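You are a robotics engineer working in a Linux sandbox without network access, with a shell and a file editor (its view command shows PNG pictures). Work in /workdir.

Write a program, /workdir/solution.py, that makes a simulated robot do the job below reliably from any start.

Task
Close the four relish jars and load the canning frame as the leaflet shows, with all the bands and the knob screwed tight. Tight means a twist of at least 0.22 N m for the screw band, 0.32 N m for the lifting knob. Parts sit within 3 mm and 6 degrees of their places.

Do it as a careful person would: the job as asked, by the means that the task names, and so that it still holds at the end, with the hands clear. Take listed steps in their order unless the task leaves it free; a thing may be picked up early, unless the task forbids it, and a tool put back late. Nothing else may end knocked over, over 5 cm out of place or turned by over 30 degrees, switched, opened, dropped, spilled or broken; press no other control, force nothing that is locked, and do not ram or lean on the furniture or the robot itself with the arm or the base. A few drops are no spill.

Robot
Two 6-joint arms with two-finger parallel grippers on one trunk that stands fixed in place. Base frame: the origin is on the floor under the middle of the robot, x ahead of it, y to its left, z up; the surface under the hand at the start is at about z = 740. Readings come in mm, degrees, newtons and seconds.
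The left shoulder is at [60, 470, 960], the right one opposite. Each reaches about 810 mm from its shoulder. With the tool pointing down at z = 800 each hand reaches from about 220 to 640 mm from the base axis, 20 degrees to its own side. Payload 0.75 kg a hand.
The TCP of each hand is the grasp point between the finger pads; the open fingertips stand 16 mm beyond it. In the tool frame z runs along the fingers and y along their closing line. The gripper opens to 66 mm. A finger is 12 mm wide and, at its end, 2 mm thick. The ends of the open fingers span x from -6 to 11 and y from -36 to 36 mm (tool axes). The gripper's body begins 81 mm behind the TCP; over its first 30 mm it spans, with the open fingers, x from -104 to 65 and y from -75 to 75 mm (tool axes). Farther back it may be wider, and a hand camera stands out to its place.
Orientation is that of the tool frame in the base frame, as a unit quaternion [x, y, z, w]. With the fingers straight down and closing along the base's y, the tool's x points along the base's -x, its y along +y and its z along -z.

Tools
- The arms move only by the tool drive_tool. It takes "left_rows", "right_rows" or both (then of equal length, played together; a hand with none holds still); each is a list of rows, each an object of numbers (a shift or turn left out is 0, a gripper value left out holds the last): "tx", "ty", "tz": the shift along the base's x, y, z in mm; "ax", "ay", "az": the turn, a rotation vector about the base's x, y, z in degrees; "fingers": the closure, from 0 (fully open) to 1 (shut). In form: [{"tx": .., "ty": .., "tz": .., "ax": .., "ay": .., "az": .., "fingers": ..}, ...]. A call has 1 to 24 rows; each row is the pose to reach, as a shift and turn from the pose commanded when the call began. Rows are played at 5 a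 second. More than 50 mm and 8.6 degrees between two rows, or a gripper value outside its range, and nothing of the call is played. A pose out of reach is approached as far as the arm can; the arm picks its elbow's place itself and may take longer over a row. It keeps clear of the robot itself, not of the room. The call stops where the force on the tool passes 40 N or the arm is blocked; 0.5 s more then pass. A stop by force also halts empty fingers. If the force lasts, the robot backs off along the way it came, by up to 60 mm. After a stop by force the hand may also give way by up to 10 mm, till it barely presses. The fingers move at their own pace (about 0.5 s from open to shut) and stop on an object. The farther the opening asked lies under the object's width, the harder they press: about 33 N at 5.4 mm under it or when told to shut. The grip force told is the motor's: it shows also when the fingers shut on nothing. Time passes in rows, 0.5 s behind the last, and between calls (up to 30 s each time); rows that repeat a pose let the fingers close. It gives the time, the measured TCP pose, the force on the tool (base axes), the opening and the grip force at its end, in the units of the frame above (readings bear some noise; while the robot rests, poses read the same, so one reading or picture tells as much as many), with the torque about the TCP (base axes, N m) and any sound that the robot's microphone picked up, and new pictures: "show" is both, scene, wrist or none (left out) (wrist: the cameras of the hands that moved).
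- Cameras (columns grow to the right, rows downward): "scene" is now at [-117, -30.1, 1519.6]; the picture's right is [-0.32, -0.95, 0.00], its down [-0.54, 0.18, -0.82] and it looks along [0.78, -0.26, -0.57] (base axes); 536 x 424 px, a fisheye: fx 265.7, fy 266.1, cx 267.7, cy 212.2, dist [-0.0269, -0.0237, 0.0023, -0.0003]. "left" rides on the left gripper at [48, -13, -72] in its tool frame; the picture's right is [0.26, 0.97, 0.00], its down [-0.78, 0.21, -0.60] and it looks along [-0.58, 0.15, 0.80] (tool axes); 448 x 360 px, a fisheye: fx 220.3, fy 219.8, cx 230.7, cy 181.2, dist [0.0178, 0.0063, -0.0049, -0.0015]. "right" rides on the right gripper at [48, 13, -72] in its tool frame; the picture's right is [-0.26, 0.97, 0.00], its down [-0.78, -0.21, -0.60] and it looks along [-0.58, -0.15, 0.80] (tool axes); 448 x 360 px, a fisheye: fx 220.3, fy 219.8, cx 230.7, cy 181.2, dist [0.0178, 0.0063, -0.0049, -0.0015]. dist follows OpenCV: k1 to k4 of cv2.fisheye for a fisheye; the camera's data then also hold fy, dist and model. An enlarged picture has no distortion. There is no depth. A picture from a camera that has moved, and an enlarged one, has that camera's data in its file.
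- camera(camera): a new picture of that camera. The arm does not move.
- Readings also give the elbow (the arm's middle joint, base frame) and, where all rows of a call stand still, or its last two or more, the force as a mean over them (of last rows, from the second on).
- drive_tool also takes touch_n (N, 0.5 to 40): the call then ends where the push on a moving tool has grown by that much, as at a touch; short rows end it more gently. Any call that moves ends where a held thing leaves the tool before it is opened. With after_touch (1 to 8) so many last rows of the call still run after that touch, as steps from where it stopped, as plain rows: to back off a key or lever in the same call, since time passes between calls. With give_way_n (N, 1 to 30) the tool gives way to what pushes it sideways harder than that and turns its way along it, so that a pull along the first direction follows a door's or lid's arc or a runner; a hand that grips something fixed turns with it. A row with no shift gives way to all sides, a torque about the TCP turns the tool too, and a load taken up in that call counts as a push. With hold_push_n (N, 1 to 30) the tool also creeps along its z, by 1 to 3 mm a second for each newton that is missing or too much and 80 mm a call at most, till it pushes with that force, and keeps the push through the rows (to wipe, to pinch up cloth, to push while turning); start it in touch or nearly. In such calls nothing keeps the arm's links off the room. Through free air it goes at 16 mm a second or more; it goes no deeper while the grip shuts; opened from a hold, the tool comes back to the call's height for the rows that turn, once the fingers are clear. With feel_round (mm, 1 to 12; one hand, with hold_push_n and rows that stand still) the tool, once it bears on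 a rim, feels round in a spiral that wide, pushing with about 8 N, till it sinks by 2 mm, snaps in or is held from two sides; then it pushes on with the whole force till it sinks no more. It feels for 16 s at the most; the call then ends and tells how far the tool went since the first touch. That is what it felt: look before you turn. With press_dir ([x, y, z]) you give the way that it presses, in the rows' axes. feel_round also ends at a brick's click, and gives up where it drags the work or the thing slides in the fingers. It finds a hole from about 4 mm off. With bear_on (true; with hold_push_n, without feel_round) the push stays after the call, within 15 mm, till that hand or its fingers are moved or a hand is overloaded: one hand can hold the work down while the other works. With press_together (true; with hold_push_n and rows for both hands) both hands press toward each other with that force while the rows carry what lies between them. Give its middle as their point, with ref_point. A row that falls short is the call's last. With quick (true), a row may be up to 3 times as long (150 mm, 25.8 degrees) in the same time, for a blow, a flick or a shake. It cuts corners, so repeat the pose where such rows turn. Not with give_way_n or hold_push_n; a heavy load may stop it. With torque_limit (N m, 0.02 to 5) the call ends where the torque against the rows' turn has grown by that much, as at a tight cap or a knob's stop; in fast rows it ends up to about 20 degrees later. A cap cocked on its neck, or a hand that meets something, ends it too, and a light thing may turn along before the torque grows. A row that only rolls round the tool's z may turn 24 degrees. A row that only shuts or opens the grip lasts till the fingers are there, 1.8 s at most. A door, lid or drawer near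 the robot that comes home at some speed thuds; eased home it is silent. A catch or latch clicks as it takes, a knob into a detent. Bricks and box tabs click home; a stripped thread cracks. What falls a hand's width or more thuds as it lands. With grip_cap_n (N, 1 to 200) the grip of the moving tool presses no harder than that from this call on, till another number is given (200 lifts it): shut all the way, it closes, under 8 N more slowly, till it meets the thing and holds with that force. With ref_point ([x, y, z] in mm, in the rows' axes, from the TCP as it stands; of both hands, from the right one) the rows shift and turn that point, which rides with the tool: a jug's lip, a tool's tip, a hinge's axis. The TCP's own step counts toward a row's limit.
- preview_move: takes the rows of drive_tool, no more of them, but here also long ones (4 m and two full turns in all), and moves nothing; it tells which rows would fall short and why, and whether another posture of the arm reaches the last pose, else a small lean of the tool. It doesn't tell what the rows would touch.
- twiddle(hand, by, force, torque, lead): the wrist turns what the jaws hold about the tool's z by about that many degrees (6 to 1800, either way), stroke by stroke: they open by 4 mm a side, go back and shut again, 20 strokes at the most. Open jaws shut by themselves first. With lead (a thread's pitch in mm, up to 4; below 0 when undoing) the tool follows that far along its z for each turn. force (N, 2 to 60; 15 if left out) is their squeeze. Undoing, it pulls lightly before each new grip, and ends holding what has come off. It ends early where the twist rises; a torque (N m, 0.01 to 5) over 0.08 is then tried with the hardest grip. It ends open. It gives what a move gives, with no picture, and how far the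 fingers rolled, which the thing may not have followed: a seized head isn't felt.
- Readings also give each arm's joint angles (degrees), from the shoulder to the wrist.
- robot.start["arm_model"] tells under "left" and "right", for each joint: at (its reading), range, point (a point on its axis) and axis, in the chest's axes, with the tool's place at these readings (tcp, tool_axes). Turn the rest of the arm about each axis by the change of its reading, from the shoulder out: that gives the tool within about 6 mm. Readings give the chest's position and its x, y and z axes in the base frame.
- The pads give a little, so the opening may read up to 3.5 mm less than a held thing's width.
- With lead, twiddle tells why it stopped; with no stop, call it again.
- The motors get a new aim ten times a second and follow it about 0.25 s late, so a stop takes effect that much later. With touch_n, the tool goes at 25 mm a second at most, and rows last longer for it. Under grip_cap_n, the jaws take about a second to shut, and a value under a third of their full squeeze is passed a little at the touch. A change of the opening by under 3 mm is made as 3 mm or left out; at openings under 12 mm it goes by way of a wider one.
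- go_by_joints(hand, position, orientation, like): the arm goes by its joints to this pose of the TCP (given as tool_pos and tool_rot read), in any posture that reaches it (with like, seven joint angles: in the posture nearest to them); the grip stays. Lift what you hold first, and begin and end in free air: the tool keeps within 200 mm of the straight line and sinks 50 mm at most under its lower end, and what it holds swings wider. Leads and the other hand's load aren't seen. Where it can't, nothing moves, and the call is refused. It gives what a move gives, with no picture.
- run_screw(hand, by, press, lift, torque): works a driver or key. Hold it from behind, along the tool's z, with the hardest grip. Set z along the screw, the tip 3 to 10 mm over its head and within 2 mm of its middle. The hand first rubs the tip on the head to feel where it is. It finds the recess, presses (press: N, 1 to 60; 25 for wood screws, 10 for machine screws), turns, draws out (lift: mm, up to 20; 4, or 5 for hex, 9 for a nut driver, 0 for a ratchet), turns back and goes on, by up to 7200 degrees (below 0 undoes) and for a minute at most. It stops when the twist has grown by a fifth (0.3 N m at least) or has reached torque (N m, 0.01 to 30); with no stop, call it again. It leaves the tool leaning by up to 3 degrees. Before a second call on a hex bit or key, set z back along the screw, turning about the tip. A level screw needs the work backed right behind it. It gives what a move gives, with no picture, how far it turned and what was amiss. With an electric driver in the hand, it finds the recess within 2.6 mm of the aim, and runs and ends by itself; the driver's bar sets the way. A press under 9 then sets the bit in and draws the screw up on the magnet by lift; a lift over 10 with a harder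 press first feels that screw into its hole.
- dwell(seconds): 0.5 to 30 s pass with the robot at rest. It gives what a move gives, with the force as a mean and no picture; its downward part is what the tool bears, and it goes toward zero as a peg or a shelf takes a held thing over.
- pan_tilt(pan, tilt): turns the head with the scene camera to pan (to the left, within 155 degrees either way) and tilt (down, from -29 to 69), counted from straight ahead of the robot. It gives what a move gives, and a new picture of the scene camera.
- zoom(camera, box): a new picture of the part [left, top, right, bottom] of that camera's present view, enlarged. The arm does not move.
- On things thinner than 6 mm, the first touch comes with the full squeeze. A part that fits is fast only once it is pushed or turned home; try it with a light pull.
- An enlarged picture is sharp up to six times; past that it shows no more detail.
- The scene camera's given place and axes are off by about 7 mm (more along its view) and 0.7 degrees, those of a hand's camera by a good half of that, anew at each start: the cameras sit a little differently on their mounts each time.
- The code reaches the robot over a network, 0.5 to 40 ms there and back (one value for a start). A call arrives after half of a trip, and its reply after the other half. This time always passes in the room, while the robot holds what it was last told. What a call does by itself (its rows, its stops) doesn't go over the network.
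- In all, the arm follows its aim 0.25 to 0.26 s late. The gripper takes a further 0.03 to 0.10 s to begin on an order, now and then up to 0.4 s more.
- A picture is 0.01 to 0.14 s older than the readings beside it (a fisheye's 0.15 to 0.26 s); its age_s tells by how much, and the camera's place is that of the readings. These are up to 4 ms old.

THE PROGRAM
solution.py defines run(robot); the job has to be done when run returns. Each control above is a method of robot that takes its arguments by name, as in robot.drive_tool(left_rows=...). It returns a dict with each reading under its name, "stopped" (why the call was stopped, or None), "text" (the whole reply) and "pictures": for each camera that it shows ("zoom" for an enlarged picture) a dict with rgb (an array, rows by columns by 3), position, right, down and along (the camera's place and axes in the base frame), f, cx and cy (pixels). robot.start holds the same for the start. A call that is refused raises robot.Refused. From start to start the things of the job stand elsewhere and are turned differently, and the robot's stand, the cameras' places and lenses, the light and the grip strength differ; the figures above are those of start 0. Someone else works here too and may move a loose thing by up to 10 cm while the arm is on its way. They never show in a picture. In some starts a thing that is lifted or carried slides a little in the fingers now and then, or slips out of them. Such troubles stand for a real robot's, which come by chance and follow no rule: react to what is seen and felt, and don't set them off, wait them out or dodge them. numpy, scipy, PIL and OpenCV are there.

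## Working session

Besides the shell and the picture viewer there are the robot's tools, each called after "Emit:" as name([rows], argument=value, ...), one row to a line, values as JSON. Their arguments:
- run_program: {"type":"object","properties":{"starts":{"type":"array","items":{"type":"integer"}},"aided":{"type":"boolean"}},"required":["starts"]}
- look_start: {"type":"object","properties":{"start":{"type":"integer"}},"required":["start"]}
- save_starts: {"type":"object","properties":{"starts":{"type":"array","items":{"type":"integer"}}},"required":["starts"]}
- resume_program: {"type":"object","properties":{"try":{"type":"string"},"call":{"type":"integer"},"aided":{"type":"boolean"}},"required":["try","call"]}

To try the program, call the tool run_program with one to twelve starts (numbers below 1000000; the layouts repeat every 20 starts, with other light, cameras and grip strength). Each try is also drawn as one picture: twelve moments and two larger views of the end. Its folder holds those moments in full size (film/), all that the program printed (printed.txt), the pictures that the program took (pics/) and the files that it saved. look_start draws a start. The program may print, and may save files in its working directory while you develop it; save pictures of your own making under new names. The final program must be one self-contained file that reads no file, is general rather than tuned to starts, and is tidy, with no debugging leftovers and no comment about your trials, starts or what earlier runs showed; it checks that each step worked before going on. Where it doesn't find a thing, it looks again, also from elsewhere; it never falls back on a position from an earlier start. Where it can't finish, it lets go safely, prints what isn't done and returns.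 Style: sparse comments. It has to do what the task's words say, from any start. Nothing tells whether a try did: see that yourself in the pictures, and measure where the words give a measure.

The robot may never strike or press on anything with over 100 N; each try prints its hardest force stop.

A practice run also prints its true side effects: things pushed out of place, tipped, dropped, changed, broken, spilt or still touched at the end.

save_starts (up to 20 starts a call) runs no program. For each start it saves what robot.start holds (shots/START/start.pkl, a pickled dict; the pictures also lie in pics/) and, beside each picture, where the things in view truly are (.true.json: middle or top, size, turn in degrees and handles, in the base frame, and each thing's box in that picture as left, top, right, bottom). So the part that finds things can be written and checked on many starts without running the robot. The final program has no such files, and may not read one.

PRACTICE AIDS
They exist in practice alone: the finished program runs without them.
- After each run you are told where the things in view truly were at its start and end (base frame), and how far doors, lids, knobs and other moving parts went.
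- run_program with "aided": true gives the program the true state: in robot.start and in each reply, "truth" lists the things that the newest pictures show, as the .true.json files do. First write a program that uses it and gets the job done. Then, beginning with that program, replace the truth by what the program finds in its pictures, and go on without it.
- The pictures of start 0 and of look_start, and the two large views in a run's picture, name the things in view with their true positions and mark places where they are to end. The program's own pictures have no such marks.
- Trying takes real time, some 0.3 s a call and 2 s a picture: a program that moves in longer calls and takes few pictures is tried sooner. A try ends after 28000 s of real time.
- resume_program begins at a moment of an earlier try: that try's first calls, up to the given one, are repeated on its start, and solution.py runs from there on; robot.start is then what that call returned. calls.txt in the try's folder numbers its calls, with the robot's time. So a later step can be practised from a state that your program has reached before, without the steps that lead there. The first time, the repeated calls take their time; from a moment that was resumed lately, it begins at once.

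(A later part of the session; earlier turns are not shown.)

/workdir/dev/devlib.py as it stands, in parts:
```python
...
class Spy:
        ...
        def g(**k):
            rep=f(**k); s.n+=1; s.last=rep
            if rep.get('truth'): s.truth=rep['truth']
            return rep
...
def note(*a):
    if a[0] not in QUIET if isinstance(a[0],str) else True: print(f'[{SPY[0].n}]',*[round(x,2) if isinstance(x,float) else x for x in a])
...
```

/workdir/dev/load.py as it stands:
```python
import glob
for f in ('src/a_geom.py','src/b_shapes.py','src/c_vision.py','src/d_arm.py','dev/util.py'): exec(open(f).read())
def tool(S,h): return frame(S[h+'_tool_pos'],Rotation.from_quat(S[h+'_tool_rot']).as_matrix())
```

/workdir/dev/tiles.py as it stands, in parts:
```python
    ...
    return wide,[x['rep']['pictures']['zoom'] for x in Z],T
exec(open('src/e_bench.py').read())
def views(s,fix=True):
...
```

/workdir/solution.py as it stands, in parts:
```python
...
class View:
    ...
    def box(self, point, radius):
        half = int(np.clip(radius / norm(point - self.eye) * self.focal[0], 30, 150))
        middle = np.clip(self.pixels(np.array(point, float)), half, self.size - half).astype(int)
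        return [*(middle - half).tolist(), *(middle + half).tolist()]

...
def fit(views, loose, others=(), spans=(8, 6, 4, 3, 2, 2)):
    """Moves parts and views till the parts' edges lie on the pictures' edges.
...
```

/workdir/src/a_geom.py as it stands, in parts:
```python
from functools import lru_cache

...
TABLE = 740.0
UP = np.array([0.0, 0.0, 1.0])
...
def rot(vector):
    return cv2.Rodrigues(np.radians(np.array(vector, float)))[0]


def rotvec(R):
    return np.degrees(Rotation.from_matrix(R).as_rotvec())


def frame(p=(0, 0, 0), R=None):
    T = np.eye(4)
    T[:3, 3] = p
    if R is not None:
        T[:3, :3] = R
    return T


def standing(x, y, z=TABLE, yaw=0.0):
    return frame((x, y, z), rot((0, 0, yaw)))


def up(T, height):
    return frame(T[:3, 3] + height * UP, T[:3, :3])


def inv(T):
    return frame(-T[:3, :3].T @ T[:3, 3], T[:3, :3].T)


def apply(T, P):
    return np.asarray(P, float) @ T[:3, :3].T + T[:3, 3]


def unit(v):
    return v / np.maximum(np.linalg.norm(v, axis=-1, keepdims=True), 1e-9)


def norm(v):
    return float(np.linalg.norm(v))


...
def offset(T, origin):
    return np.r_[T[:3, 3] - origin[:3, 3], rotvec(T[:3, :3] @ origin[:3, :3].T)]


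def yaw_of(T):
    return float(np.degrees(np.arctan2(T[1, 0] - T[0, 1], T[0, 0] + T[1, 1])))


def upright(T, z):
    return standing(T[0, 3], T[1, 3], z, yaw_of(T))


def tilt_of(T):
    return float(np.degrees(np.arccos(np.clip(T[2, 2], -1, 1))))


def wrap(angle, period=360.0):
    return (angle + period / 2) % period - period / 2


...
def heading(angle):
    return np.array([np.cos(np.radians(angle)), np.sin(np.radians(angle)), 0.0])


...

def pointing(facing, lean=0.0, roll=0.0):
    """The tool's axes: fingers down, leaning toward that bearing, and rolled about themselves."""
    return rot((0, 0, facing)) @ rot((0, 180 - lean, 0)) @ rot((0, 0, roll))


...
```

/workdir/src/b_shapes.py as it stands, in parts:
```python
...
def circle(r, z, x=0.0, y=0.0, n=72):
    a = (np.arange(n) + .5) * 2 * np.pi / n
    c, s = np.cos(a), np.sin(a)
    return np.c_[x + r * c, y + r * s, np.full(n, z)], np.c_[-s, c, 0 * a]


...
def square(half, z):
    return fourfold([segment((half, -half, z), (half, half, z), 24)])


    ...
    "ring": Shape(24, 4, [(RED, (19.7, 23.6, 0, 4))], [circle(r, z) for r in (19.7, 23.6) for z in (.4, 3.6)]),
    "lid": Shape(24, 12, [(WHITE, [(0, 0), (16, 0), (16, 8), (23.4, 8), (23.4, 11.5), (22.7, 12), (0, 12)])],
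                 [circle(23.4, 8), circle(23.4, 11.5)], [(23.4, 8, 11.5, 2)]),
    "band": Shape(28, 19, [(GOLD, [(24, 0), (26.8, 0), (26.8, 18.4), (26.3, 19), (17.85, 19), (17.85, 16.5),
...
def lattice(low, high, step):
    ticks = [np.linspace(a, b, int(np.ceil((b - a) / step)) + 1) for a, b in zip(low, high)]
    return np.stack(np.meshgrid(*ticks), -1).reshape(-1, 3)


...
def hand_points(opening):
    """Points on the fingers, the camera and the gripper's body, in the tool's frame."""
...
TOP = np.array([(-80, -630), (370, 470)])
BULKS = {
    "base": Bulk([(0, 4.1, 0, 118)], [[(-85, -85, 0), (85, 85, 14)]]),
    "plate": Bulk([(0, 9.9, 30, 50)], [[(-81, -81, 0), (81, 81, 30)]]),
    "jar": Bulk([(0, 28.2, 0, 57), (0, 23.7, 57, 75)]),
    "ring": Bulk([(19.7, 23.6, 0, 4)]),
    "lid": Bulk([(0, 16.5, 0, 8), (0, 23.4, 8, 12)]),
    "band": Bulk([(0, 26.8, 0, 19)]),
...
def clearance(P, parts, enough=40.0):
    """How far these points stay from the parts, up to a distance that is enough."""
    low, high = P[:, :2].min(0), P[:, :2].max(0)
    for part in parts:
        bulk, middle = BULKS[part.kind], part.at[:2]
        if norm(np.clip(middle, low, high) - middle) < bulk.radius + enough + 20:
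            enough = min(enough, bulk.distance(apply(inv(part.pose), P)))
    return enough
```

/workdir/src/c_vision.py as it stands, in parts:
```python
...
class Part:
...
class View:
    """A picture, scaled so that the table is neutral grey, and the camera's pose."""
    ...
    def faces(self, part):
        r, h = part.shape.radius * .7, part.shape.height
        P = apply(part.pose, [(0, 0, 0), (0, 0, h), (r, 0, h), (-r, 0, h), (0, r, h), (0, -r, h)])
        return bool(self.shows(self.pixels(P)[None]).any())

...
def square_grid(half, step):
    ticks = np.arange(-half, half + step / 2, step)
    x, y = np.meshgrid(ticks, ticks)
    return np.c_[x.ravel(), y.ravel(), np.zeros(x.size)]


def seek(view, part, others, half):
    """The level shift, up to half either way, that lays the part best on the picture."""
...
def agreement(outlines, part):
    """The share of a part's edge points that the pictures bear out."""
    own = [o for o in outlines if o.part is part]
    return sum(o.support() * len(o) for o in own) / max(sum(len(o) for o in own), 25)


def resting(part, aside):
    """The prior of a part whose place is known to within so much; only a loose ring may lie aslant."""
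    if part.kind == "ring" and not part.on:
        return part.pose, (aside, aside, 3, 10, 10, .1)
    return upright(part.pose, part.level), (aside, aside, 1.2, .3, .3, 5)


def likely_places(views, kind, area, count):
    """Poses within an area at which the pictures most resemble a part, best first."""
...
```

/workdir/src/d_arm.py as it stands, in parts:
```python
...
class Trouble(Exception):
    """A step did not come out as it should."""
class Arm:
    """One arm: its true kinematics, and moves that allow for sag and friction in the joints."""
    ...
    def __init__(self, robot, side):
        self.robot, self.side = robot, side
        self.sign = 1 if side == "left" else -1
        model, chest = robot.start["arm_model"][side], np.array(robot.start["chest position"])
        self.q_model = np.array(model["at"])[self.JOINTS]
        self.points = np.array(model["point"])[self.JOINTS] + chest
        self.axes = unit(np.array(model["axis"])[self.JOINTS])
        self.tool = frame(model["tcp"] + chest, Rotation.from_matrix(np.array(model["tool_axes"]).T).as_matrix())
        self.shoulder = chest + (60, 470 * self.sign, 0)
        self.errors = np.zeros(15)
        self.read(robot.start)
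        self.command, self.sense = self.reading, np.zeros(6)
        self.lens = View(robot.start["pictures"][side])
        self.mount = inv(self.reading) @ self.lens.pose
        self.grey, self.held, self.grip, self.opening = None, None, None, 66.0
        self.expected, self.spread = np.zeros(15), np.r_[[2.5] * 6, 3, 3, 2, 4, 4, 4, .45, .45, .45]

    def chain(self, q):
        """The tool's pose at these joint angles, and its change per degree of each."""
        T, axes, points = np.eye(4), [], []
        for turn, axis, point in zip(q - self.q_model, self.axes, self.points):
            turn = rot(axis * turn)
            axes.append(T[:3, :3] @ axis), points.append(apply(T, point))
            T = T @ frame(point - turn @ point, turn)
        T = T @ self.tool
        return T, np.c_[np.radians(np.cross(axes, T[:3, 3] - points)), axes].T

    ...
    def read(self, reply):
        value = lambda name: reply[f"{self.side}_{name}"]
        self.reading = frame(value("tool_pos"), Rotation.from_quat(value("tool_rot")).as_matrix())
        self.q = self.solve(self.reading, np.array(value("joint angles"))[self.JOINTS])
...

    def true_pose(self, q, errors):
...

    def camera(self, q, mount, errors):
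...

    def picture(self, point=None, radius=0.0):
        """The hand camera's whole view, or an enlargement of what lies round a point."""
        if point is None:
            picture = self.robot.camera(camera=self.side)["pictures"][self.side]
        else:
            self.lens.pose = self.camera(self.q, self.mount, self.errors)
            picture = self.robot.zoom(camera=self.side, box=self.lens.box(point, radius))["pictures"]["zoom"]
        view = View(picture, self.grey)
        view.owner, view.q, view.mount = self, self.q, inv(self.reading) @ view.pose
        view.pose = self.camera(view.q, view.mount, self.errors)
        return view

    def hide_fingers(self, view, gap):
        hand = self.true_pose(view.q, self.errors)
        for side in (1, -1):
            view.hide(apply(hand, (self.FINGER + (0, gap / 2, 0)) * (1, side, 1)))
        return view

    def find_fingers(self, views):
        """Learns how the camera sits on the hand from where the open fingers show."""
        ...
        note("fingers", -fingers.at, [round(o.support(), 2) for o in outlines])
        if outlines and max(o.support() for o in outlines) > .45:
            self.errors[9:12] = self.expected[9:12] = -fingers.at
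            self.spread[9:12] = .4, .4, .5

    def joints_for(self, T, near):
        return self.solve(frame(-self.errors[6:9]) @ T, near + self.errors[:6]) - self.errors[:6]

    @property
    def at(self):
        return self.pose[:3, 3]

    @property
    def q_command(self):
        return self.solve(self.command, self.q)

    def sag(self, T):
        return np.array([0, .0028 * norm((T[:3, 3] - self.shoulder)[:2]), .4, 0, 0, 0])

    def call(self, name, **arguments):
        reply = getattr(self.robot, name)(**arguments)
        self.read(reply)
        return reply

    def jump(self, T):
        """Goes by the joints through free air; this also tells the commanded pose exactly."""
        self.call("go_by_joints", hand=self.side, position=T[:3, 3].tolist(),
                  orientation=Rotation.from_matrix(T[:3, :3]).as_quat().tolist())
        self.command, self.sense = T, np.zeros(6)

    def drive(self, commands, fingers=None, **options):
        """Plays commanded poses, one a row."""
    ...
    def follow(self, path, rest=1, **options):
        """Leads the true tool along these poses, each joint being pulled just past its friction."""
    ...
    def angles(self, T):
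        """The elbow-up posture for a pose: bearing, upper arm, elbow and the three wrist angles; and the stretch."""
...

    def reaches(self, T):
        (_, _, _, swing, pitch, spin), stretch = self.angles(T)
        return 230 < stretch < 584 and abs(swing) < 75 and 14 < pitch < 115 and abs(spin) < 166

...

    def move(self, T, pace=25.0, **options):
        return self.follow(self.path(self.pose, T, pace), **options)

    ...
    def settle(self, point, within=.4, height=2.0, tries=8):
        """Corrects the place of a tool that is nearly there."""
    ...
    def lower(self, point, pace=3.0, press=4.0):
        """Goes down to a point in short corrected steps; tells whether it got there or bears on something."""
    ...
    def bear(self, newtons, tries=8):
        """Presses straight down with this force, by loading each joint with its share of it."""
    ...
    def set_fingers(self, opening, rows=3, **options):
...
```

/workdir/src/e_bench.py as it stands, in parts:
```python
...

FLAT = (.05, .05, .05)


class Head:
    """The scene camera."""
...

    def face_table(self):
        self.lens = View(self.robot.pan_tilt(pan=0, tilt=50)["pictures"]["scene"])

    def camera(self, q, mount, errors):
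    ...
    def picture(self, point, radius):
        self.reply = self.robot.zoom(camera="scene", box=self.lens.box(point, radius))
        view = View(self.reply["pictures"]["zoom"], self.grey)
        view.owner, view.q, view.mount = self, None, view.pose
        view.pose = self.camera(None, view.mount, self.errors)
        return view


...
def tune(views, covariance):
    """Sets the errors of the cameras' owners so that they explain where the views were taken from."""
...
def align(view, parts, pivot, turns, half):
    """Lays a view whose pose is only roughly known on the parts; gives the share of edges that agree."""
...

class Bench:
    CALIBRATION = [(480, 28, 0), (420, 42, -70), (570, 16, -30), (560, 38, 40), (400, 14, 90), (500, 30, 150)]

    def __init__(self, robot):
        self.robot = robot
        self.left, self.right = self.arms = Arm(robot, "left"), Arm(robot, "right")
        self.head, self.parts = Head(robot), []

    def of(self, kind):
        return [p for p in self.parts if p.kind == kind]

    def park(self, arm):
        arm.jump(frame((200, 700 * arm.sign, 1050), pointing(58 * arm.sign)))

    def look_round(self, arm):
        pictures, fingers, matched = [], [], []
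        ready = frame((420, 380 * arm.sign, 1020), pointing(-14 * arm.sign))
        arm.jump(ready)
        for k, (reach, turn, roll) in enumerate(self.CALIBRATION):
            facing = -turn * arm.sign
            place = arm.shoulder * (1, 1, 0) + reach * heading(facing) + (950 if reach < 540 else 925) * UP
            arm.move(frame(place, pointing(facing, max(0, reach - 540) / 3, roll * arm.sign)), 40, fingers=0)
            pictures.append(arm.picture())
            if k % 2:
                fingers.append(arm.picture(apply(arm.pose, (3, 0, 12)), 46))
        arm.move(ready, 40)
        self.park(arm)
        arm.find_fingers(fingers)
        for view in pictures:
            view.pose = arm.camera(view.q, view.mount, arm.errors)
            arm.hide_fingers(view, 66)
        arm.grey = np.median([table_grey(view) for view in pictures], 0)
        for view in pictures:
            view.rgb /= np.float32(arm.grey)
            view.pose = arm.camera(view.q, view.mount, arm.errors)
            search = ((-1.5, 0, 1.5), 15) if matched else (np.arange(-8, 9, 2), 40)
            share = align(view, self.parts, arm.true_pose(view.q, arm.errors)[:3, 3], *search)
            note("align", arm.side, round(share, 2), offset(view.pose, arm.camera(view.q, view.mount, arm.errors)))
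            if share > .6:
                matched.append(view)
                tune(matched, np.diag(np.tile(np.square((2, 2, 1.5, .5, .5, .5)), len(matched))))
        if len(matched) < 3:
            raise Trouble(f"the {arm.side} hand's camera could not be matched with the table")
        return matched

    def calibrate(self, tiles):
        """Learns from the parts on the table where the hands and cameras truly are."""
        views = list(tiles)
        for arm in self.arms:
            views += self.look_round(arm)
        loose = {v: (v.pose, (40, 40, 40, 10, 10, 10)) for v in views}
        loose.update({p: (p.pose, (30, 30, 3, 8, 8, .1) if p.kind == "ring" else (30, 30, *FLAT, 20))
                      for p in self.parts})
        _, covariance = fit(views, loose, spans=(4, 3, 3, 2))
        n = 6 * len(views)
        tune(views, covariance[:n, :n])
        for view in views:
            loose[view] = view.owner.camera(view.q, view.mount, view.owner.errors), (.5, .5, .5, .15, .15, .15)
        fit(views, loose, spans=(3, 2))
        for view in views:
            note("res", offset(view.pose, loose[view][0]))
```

View /workdir/tmp/a.png

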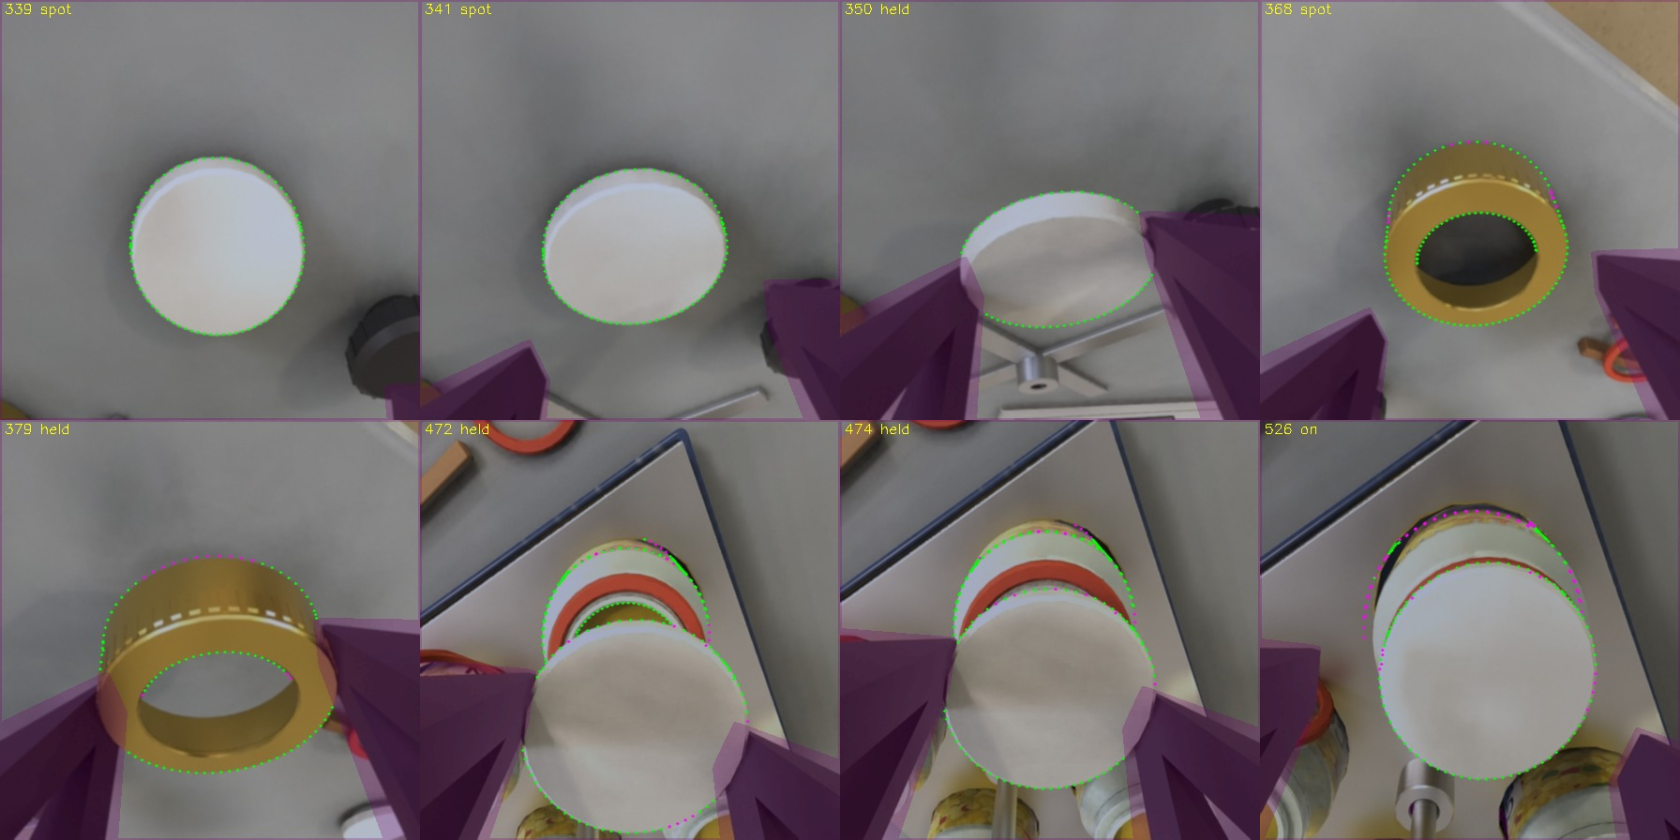

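```bash
cd /workdir; python - <<'EOF'
def sub(f,a,b,n=1):
    s=open(f).read(); assert a in s,(f,a); open(f,'w').write(s.replace(a,b,n))
f='src/b_shapes.py'
sub(f,'(16, 0), (16, 8), (23.4, 8),','(16, 0), (16, 6.5), (23.4, 6.5),')
sub(f,'[circle(23.4, 8), circle(23.4, 11.5)], [(23.4, 8, 11.5, 2)]','[circle(23.4, 6.5), circle(23.4, 11.5)], [(23.4, 6.5, 11.5, 3)]')
sub(f,'[(0, 16.5, 0, 8), (0, 23.4, 8, 12)]','[(0, 16.5, 0, 6), (0, 23.4, 6, 12)]')
sub(f,'''    for part in parts:
        bulk, middle = BULKS[part.kind], part.at[:2]
''','''    for part in parts:
        bulk, middle = BULKS[part.kind], part.at[:2]
''')
sub('src/a_geom.py','''def pointing(''','''def pointing(''')
f='src/d_arm.py'
sub(f,'''self.grey, self.held, self.grip, self.opening = None, None, None, 66.0''','''self.grey, self.held, self.grip, self.parked = None, None, None, False''')
sub(f,'''    @property
    def at(self):
        return self.pose[:3, 3]
''','''    @property
    def tip(self):
        """The point that fine moves steer: the underside of what is held, or else between the fingertips."""
        return apply(self.grip, (0, 0, 29 * (self.held.kind == "plate"))) if self.held else self.FINGERTIPS[:3, 3]

    @property
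    def at(self):
        return apply(self.pose, self.tip)

    def points(self, opening=None):
        hand = hand_points(round(self.gap if opening is None else opening))
        return np.vstack([hand, apply(self.grip, BULKS[self.held.kind].points)]) if self.held else hand
''')
sub(f,'self.points = np.array(model["point"])','self.pivots = np.array(model["point"])')
sub(f,'self.axes, self.points):','self.axes, self.pivots):')
s=open(f).read()
i=s.index('    def reaches(self, T):'); j=s.index('    def move(self')
s=s[:i]+'''    def strain(self, T, slack=0):
        """How awkward a pose is; infinite where the arm can't work, or with slack, can't pass."""
        (_, _, _, swing, pitch, spin), stretch = self.angles(T)
        if not (230 < stretch < 584 + 11 * slack and abs(swing) < 75 + 35 * slack and 14 - 6 * slack < pitch < 115
                and abs(spin) < 166 + 8 * slack):
            return np.inf
        return (swing / 55) ** 2 + (spin / 150) ** 2 + max(0, 30 - pitch) ** 2 / 150 + max(0, stretch - 560) ** 2 / 400

    def path(self, start, end, pace):
        """A straight line on which a level load stays level; it turns the way round that the wrist allows."""
        turn = frame(R=end[:3, :3] @ start[:3, :3].T)
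        tilt = rotvec(rot((0, 0, -yaw_of(turn))) @ turn[:3, :3])
        shift, paths = end[:3, 3] - start[:3, 3], []
        for yaw in yaw_of(turn), yaw_of(turn) - np.copysign(360, yaw_of(turn)):
            n = int(max(1, np.ceil(norm(shift) / pace), np.ceil(np.hypot(yaw, norm(tilt)) / 7.5)))
            paths.append([frame(start[:3, 3] + t * shift, rot((0, 0, t * yaw)) @ rot(t * tilt) @ start[:3, :3])
                          for t in np.arange(1, n + 1) / n])
            if n < 3 or self.passes(paths[-1]):
                return paths[-1]
        return paths[0]

    def passes(self, path):
        return all(self.strain(T, 1) < np.inf for T in path)

'''+s[j:]
s+='''
    def roll(self, degrees):
        self.drive([self.command @ frame(R=rot((0, 0, degrees)))])

    def relax(self):
        """Takes all load off the joints where they stand."""
        self.sense = np.zeros(6)
        self.drive([self.chain(self.q - self.sag(self.pose))[0]] * 2)
'''
open(f,'w').write(s)

f='src/e_bench.py'
s=open(f).read()
s=s.replace('''    def face_table(self):
        self.lens = View(self.robot.pan_tilt(pan=0, tilt=50)["pictures"]["scene"])
''','''    def face_table(self, tilt):
        self.lens = View(self.robot.pan_tilt(pan=0, tilt=tilt)["pictures"]["scene"])
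        self.grey = table_grey(self.lens)
''').replace('''        self.reply = self.robot.zoom(camera="scene", box=self.lens.box(point, radius))
        view = View(self.reply["pictures"]["zoom"], self.grey)
''','''        reply = self.robot.zoom(camera="scene", box=self.lens.box(point, radius))
        view = View(reply["pictures"]["zoom"], self.grey)
''').replace('''        return view


def table_grey''','''        return view

    def tiles(self):
        return [self.picture(np.array([520, y, TABLE]), 235) for y in (435, 145, -145, -435)]


def table_grey''')
s=s[:s.index('class Bench:')]+'''class Bench:
    """What stands where, as far as the cameras have shown."""
    COUNTS = {"base": 1, "jar": 4, "band": 4, "knob": 1, "ring": 4, "plate": 1, "lid": 4, "cross": 1}
    VIEWPOINTS = [(480, 28, 0), (420, 42, -70), (570, 16, -30), (560, 38, 40), (400, 14, 90), (500, 30, 150)]

    def __init__(self, robot):
        self.robot = robot
        self.left, self.right = self.arms = Arm(robot, "left"), Arm(robot, "right")
        self.head, self.parts = Head(robot), []

    def of(self, kind):
        return [p for p in self.parts if p.kind == kind]

    def one(self, kind):
        if not self.of(kind):
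            raise Trouble(f"no {kind} is to be seen")
        return self.of(kind)[0]

    def loose(self, kind):
        return [p for p in self.of(kind) if not p.on]

    def stack(self, root):
        return [root] + [q for p in self.parts if p.on is root for q in self.stack(p)]

    def shift(self, root, motion):
        for part in self.stack(root):
            part.pose = motion @ part.pose

    @property
    def top(self):
        return self.one("rails").at[:2] + TOP

    def ready(self, arm):
        return frame((420, 380 * arm.sign, 1020), pointing(-14 * arm.sign))

    def park(self, arm):
        if not arm.parked:
            arm.jump(frame((200, 700 * arm.sign, 1050), pointing(58 * arm.sign)))
            arm.parked = True

    def use(self, arm):
        self.park(self.right if arm is self.left else self.left)
        if arm.parked:
            arm.jump(self.ready(arm))
            arm.parked = False

    def measure(self, views, part, aside, root=None, held=None):
        """Fits a part, moves what it is fixed to along with it, and tells how well its edges agree."""
        before = part.pose
        loose = {part: resting(part, aside)}
        if held:
            loose[held] = held.pose, (1.5, 1.5, 1.5, 1, 1, 1)
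        outlines, _ = fit(views, loose, self.parts, spans=(10, 8, 6, 4, 3, 3, 2, 2))
        note("measure", part, before, outlines, views, held and loose[held][0])
        share, motion, part.pose = agreement(outlines, part), part.pose @ inv(before), before
        if share > .4:
            self.shift(root or part, motion)
        return share

    def find(self, views, kind, count, area):
        """Adds those of the likeliest places to the parts that bear a closer look."""
        for pose in likely_places(views, kind, area, count + 6):
            part = Part(kind, pose)
            if count and self.measure(views, part, 10) > .55 and clearance(
                    apply(part.pose, BULKS[kind].points), [p for p in self.parts if p.kind != "rails"]) > -6:
                self.parts.append(part)
                count -= 1

    def find_frame(self, views):
        base = self.one("base")
        for pose in [base.pose] + likely_places(views, "base", self.top, 3):
            turn = wrap(yaw_of(pose) - yaw_of(base.pose), 90)
            motion = standing(*pose[:3, 3], yaw_of(base.pose) + turn) @ inv(base.pose)
            self.shift(base, motion)
            if self.measure(views, base, 10) > .5:
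                return
            self.shift(base, inv(motion))

    def take_stock(self, views):
        """Confirms the parts that are still where they were, and searches for the others."""
        if not self.of("rails"):
            self.find(views, "rails", 1, np.array([(250, -150), (560, 350)]))
        for part in [p for p in self.parts if p.kind != "rails" and not p.on]:
            if any(v.faces(part) for v in views) and self.measure(views, part, 6) < .5:
                if len(self.stack(part)) > 1:
                    self.find_frame(views)
                else:
                    self.parts.remove(part)
        for kind, count in self.COUNTS.items():
            if len(self.of(kind)) < count:
                self.find(views, kind, count - len(self.of(kind)), self.top)
        note("stock", [len(self.of(kind)) for kind in self.COUNTS])

    def survey(self):
        for arm in self.arms:
            self.park(arm)
        tiles = self.head.tiles()
        self.take_stock(tiles)
        return tiles

    def sweep(self, arm):
        """Leads the open hand over its half of the table, and halts at each viewpoint."""
        self.use(arm)
        for reach, turn, roll in self.VIEWPOINTS:
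            facing = -turn * arm.sign
            place = arm.shoulder * (1, 1, 0) + reach * heading(facing) + (950 if reach < 540 else 925) * UP
            arm.move(frame(place, pointing(facing, max(0, reach - 540) / 3, roll * arm.sign)), 40, fingers=0)
            yield arm.picture()
        arm.move(self.ready(arm), 40)

    def search_by_hand(self, kind):
        for arm in self.arms:
            for view in list(self.sweep(arm)):
                missing = self.COUNTS[kind] - len(self.of(kind))
                if missing:
                    self.find([arm.hide_fingers(view, 66)], kind, missing, self.top)

    def look_round(self, arm):
        pictures, fingers, matched = [], [], []
        for view in self.sweep(arm):
            pictures.append(view)
            if len(pictures) % 2 == 0:
                fingers.append(arm.picture(apply(arm.pose, (3, 0, 12)), 46))
        arm.find_fingers(fingers)
        for view in pictures:
            view.pose = arm.camera(view.q, view.mount, arm.errors)
            arm.hide_fingers(view, 66)
        arm.grey = np.median([table_grey(view) for view in pictures], 0)
        for view in pictures:
            view.rgb /= np.float32(arm.grey)
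            view.pose = arm.camera(view.q, view.mount, arm.errors)
            search = ((-1.5, 0, 1.5), 15) if matched else (np.arange(-8, 9, 2), 40)
            share = align(view, self.parts, arm.true_pose(view.q, arm.errors)[:3, 3], *search)
            note("align", arm.side, round(share, 2), offset(view.pose, arm.camera(view.q, view.mount, arm.errors)))
            if share > .6:
                matched.append(view)
                tune(matched, np.diag(np.tile(np.square((2, 2, 1.5, .5, .5, .5)), len(matched))))
        if len(matched) < 3:
            raise Trouble(f"the {arm.side} hand's camera could not be matched with the table")
        return matched

    def calibrate(self, tiles):
        """Learns from the parts on the table where the hands and cameras truly are."""
        views = tiles + self.look_round(self.right) + self.look_round(self.left)
        loose = {v: (v.pose, (40, 40, 40, 10, 10, 10)) for v in views}
        loose.update({p: (p.pose, (30, 30, 3, 8, 8, .1)) if p.kind == "ring"
                      else (upright(p.pose, TABLE), (30, 30, .05, .05, .05, 20)) for p in self.parts})
        _, covariance = fit(views, loose, spans=(6, 4, 4, 3, 3, 2))
        n = 6 * len(views)
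        tune(views, covariance[:n, :n])
        for view in views:
            loose[view] = view.owner.camera(view.q, view.mount, view.owner.errors), (.5, .5, .5, .15, .15, .15)
        fit(views, loose, spans=(3, 2))
        for arm in self.arms:
            arm.pose = arm.true_pose(arm.q, arm.errors)
        note("calibrated", np.max([np.abs(offset(view.pose, loose[view][0])) for view in views], 0))

    def look(self, arm, part, half=0, aside=3.0, root=None, point=None, radius=None):
        """Measures a part, and with it the held one, in an enlarged picture of the hand's camera."""
        point = apply(part.pose, (0, 0, .6 * part.shape.height)) if point is None else point
        view = arm.hide_fingers(arm.picture(point, radius or 1.5 * part.shape.radius + 10), arm.gap)
        if arm.held:
            arm.held.pose = arm.pose @ arm.grip
        step = seek(view, part, self.parts, half)[0] if half else np.zeros(3)
        self.shift(root or part, frame(step))
        share = self.measure([view], part, aside, root, arm.held)
        if arm.held:
            arm.grip = inv(arm.pose) @ arm.held.pose
        if share < .4:
            self.shift(root or part, frame(-step))
            raise Trouble(f"the {part.kind} is not where it was")

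    def check_grip(self, arm):
        """Measures how the part lies in the fingers."""
        part = arm.held
        part.pose = expected = arm.pose @ arm.grip
        middle = apply(part.pose, (0, 0, .6 * part.shape.height))
        view = arm.hide_fingers(arm.picture(middle, 1.5 * part.shape.radius + 10), arm.gap)
        tilt = 10 if part.kind == "ring" else 4
        outlines, _ = fit([view], {part: (expected, (2, 2, 2, tilt, tilt, 3))}, self.parts, (16, 12, 8, 6, 4, 3, 2, 2))
        note("grip", part, expected, outlines, [view], None)
        if agreement(outlines, part) < .4:
            raise Trouble(f"the {part.kind} does not lie in the fingers as it should")
        arm.grip = inv(arm.pose) @ part.pose
'''
s=s.replace('FLAT = (.05, .05, .05)\n\n\n','')
open(f,'w').write(s)
EOF
cat > src/f_handle.py <<'EOF'


# ---------------------------------------------------------------- taking, carrying and setting down

class Hold(NamedTuple):
    height: float
    depth: float
    opening: float
    gap: float


# Where the pads meet a part, how far along the fingers that is, and the opening before and after.
HOLDS = {"base": Hold(102, 10, 34, 7), "plate": Hold(39, 11, 40, 19), "jar": Hold(49, 11, 66, 55),
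         "ring": Hold(2, 14.5, 22, 3.5), "lid": Hold(10, 13, 58, 45.5), "band": Hold(12, 10, 65, 52),
         "cross": Hold(11, 10, 40, 21), "knob": Hold(16, 11, 50, 35)}
FACINGS = np.arange(-180, 180, 15)
LEANS = (0, 10, 15, 20, 25, 30, 35, 40, 45, 50)
CRUISE = TABLE + 148


class Grasp(NamedTuple):
    facing: float
    lean: float = 0.0
    roll: float = 0.0
    side: float = 0.0

    def pose(self, part):
        """Rings are taken by their wall, on this side; parts that get screwed, on the wrist's axis."""
        hold, R = HOLDS[part.kind], pointing(self.facing, self.lean, self.roll)
        point, x = apply(part.pose, (0, 0, hold.height)), 3.0
        if part.kind == "ring":
            point = point + 21.6 * self.side * unit(np.cross(part.pose[:3, 2], R[:, 0] * (1, 1, 0)))
            x -= np.clip(18 * R[2, 0], -5, 5)
        elif part.kind in ("band", "knob") and not self.lean:
            x = 0.0
        return frame(point - R @ (x, 0, hold.depth), R)


def grasps(part, lean):
    """The ways to take a part at a lean, in sets that hold it alike."""
    sets = [[Grasp(facing, lean, roll, side) for facing in FACINGS]
            for roll in ((0, 180) if lean else (0,)) for side in ((1, -1) if part.kind == "ring" else (0,))]
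    return [[g] for alike in sets for g in alike] if part.kind in ("plate", "cross") else sets


def placings(grip, point, yaw=None):
    """The tool's poses with the held part standing at a point."""
    return [standing(*point, turn) @ inv(grip) for turn in (FACINGS if yaw is None else yaw + np.arange(0, 360, 90))]


class Handler(Bench):
    def room(self, T, points, enough=10.0):
        """How clear of everything these points on the tool stay on their way down to a pose."""
        P, others = apply(T, points), [p for p in self.parts if all(p is not arm.held for arm in self.arms)]
        if P[:, 2].min() < TABLE - 2:
            return 0.0
        return min(clearance(P + height * UP, others, enough) for height in (0, 12, 35))

    def best(self, arm, poses, points, extra=None):
        """The cost and the index of the pose that is easiest to reach and has room."""
        costs = np.array([arm.strain(T) for T in poses]) + (0 if extra is None else extra)
        best = np.inf, None
        for k in np.argsort(costs):
            if costs[k] >= best[0]:
                break
            if all(arm.strain(up(poses[k], height), 1) < np.inf for height in (60, 130)):
                room = self.room(poses[k], points)
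                if room > 1.5 and costs[k] + 10 / room < best[0]:
                    best = costs[k] + 10 / room - 1, k
        return best

    def free_spots(self, part):
        """Places on the table at which the left hand can take a part from straight above, the nearest first."""
        low, high = self.top
        spots = lattice((*low + 60, TABLE), (*high - 60, TABLE), 18)
        reach = np.linalg.norm((spots - self.left.shoulder)[:, :2], axis=1)
        spots = spots[(reach > 330) & (reach < 558)]
        disc = np.vstack([circle(r, z, n=r)[0] for r in (8, 20, 32, 44) for z in (5, 20)])
        others = [p for p in self.parts if p is not part]
        found = []
        for spot in spots[np.argsort(np.linalg.norm(spots - part.at, axis=1))]:
            if clearance(disc + spot, others, 3) > 2 and all(norm(spot - other) > 30 for other in found):
                found.append(spot)
        return found

    def staging(self, arm, part, grip, spots):
        """The cost and the tool's pose for setting a part down on one of the spots."""
        points = np.vstack([hand_points(HOLDS[part.kind].opening), apply(grip, BULKS[part.kind].points)])
        parts, self.parts = self.parts, [p for p in self.parts if p is not part]
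        low, high = self.top
        best = np.inf, None
        for rank, spot in enumerate(spots):
            if rank / 5 > best[0]:
                break
            poses = [T for T in placings(grip, spot) if arm.strain(T) < np.inf]
            poses = [T for T in poses if np.all(np.abs(apply(T @ grip, BULKS[part.kind].points)[:, :2] - (low + high) / 2)
                                                < (high - low) / 2 - 10)]
            cost, k = self.best(arm, poses, points)
            if cost + rank / 5 < best[0]:
                best = cost + rank / 5, poses[k]
        self.parts = parts
        return best

    def plan(self, part, arms, leans, then):
        """The cheapest arm and grasp, where then(arm, grip) prices what is to follow."""
        points, best = hand_points(HOLDS[part.kind].opening), (np.inf, None, None)
        for lean in leans:
            for arm in arms:
                for alike in grasps(part, lean):
                    cost, k = self.best(arm, [g.pose(part) for g in alike], points) if lean / 8 < best[0] else best[:2]
                    if cost + lean / 8 < best[0]:
                        cost += lean / 8 + then(arm, inv(alike[k].pose(part)) @ upright(part.pose, part.at[2]))
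                        if cost < best[0]:
                            best = cost, arm, alike[k]
        return best

    def travel(self, arm, T, opening=None):
        """Goes up, across and down to a pose."""
        self.use(arm)
        points = arm.points(66)
        start, end = (up(X, max(0, CRUISE - apply(X, points)[:, 2].min())) for X in (arm.pose, T))
        middle = frame((start[:3, 3] + end[:3, 3]) / 2 + 70 * UP, end[:3, :3])
        routes = [[], [up(start, 70), up(end, 70)], [middle], [frame(middle[:3, 3], start[:3, :3])]]
        for stops in routes + [[self.ready(arm)]] * (arm.held is None or arm.held.kind != "jar"):
            stops = [start, *stops, end]
            across = [X for a, b in zip(stops, stops[1:]) for X in arm.path(a, b, 25 if arm.held else 40)]
            if arm.passes(across) and all(clearance(apply(X, points), self.of("rails"), 4) > 3 for X in across):
                break
        else:
            raise Trouble(f"the {arm.side} arm has no way there")
        if opening is not None and start[2, 3] > arm.pose[2, 3]:
            arm.move(start, 20)
        lift = arm.path(arm.pose, start, 18)
        arm.follow(lift + across + arm.path(end, T, 22), fingers=None if opening is None else 1 - opening / 66)

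    def retire(self, arm):
        if not arm.parked:
            self.travel(arm, self.ready(arm))

    def park(self, arm):
        if self.parts and not arm.parked and norm(arm.pose[:3, 3] - self.ready(arm)[:3, 3]) > 30:
            self.retire(arm)
        super().park(arm)

    def close_on(self, arm, part, grasp, sight):
        """Brings the fingers round a part, guided by two looks, and shuts them."""
        hold = HOLDS[part.kind]
        self.travel(arm, up(grasp.pose(part), 62), hold.opening)
        sight(16)
        arm.move(up(grasp.pose(part), 22), 12)
        sight(0)
        if self.room(grasp.pose(part), hand_points(hold.opening)) < .5:
            raise Trouble(f"there is no room for the fingers at the {part.kind}")
        point = apply(grasp.pose(part), arm.tip)
        arm.settle(point + 22 * UP, 1.0, 6)
        arm.lower(point, 3, 3)
        note("at grasp", part.kind, grasp, arm.at - point, arm.force)
        if arm.at[2] > point[2] + 3:
            raise Trouble(f"the fingers met something above the {part.kind}")
        grip = inv(arm.pose) @ part.pose
        arm.set_fingers(0, 4)
        if abs(arm.gap - hold.gap) > 2.6:
            arm.set_fingers(hold.opening)
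            raise Trouble(f"the fingers missed the {part.kind}")
        grip[1, 3] -= apply(grip, (0, 0, hold.height))[1] - 21.6 * np.sign(grip[1, 3]) * (part.kind == "ring")
        return grip

    def take(self, arm, part, grasp):
        arm.grip = self.close_on(arm, part, grasp, lambda half: self.look(arm, part, half, 3 + half / 4))
        arm.held, part.on, part.level = part, None, TABLE
        arm.move(up(arm.pose, 28), 8)
        self.check_grip(arm)

    def release(self, arm, opening=None):
        part = arm.held
        part.pose = arm.pose @ arm.grip
        arm.set_fingers(opening or HOLDS[part.kind].opening)
        arm.held = None

    def set_down(self, arm):
        """Stands the held part on a free spot."""
        part, grip = arm.held, arm.grip
        part.pose = arm.pose @ grip
        if part.kind == "ring":
            grip = inv(arm.pose) @ upright(part.pose, apply(part.pose, BULKS["ring"].points)[:, 2].min())
        _, T = self.staging(arm, part, grip, self.free_spots(part))
        if T is None:
            raise Trouble(f"there is no free spot for the {part.kind}")
        self.travel(arm, up(T, 16))
        point = apply(T, arm.tip)
        arm.lower(point - 7 * UP, 3, 2.5)
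        note("set down", part.kind, arm.at - point, arm.force)
        if arm.at[2] > point[2] + 8:
            raise Trouble("something lies on the free spot")
        arm.bear(1)
        self.release(arm)
        part.pose = upright(part.pose, TABLE)
        arm.move(up(arm.pose, 30), 10)

    def fetch(self, part, seat, yaw=None, steepest=0):
        """Gets a part into the left hand so that it can be placed; if need be by way of a free spot."""
        points = hand_points(HOLDS[part.kind].opening)
        for _ in range(3):
            leans = [lean for lean in LEANS if lean <= steepest]
            _, arm, grasp = self.plan(part, [self.left], leans,
                                      lambda arm, grip: self.best(arm, placings(grip, seat, yaw), points)[0])
            direct = arm is not None
            if not direct:
                spots, prices = self.free_spots(part), {}
                _, arm, grasp = self.plan(part, self.arms, LEANS, lambda arm, grip: self.staging(arm, part, grip, spots)[0])
            if arm is None:
                raise Trouble(f"the {part.kind} is out of reach")
            note("fetch", part.kind, part.at, arm.side, direct, grasp)
            self.take(arm, part, grasp)
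            if direct and tilt_of(part.pose) < 5:
                return
            self.set_down(arm)
        raise Trouble(f"the {part.kind} could not be taken level")

    def drag_plan(self, gain):
        """Arm, grasp and shift that bring the frame nearer to where the left hand works best."""
        base = self.one("base")
        others = [p for p in self.parts if p not in self.stack(base)]
        outline = apply(base.pose, np.vstack([P for z in (4, 12) for P, _ in square(86, z)]))
        sweep = circle(192, TABLE + 175)[0]
        low, high = self.top

        def cost(spot):
            reach = norm((spot - self.left.shoulder)[:2])
            cramped = max(0, -clearance(sweep + spot * (1, 1, 0), self.of("rails"), 1))
            return max(0, reach - 475) + 3 * max(0, 430 - reach) + cramped + .15 * max(0, 330 - spot[1])

        shifts = square_grid(270, 10)
        corners = outline[:, :2].min(0), outline[:, :2].max(0)
        shifts = shifts[np.all((corners[0] + shifts[:, :2] > low + 15) & (corners[1] + shifts[:, :2] < high - 15), 1)]
        costs = np.array([cost(base.at + s) + .05 * norm(s) for s in shifts])
        margin = min(9, clearance(outline, others, 10) - 1)
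        points = hand_points(HOLDS["base"].opening)
        for k in np.argsort(costs):
            if costs[k] > cost(base.at) - gain:
                break
            way = [shifts[k] * t for t in np.linspace(1, 0, int(norm(shifts[k]) / 12) + 2)]
            if any(clearance(outline + s, others, 13) < (12 if s is way[0] else margin) for s in way):
                continue
            for lean in LEANS + (55,):
                for arm in self.arms:
                    alike = [g for each in grasps(base, lean) for g in each]
                    poses = [g.pose(base) for g in alike]
                    extra = [max(arm.strain(frame(s) @ T) for s in (way[0], way[len(way) // 2])) for T in poses]
                    _, n = self.best(arm, poses, points, extra)
                    if n is not None and all(clearance(apply(frame(s) @ poses[n], points), others, 6) > 5 for s in way):
                        return arm, alike[n], shifts[k]
        return None

    def look_at_frame(self, arm, half):
        base = self.one("base")
        self.look(arm, self.stack(base)[:2][-1], half, 3 + half / 4, base)

    def drag(self, gain=35):
        """Slides the frame by its post."""
        plan, base = self.drag_plan(gain), self.one("base")
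        if plan is None:
            return False
        arm, grasp, way = plan
        note("drag", base.at, way, arm.side, grasp)
        goal = base.at + way
        self.close_on(arm, base, grasp, lambda half: self.look_at_frame(arm, half))
        start, way = arm.at, (goal - base.at) * (1, 1, 0)
        try:
            arm.move(frame(way) @ arm.pose, 5)
            note("dragged", arm.at - start - way, arm.force)
            arm.settle(start + way, 4, 6, 4)
            note("dragged", arm.at - start - way, arm.force)
        finally:
            self.shift(base, frame((arm.at - start) * (1, 1, 0)))
        arm.relax()
        arm.set_fingers(HOLDS["base"].opening)
        arm.move(up(arm.pose, 50), 15)
        self.look_at_frame(arm, 16)
        return True
EOF
sed -i 's/^from functools import lru_cache/from functools import lru_cache\nfrom typing import NamedTuple/' src/a_geom.py
```

```text
(no output)
```

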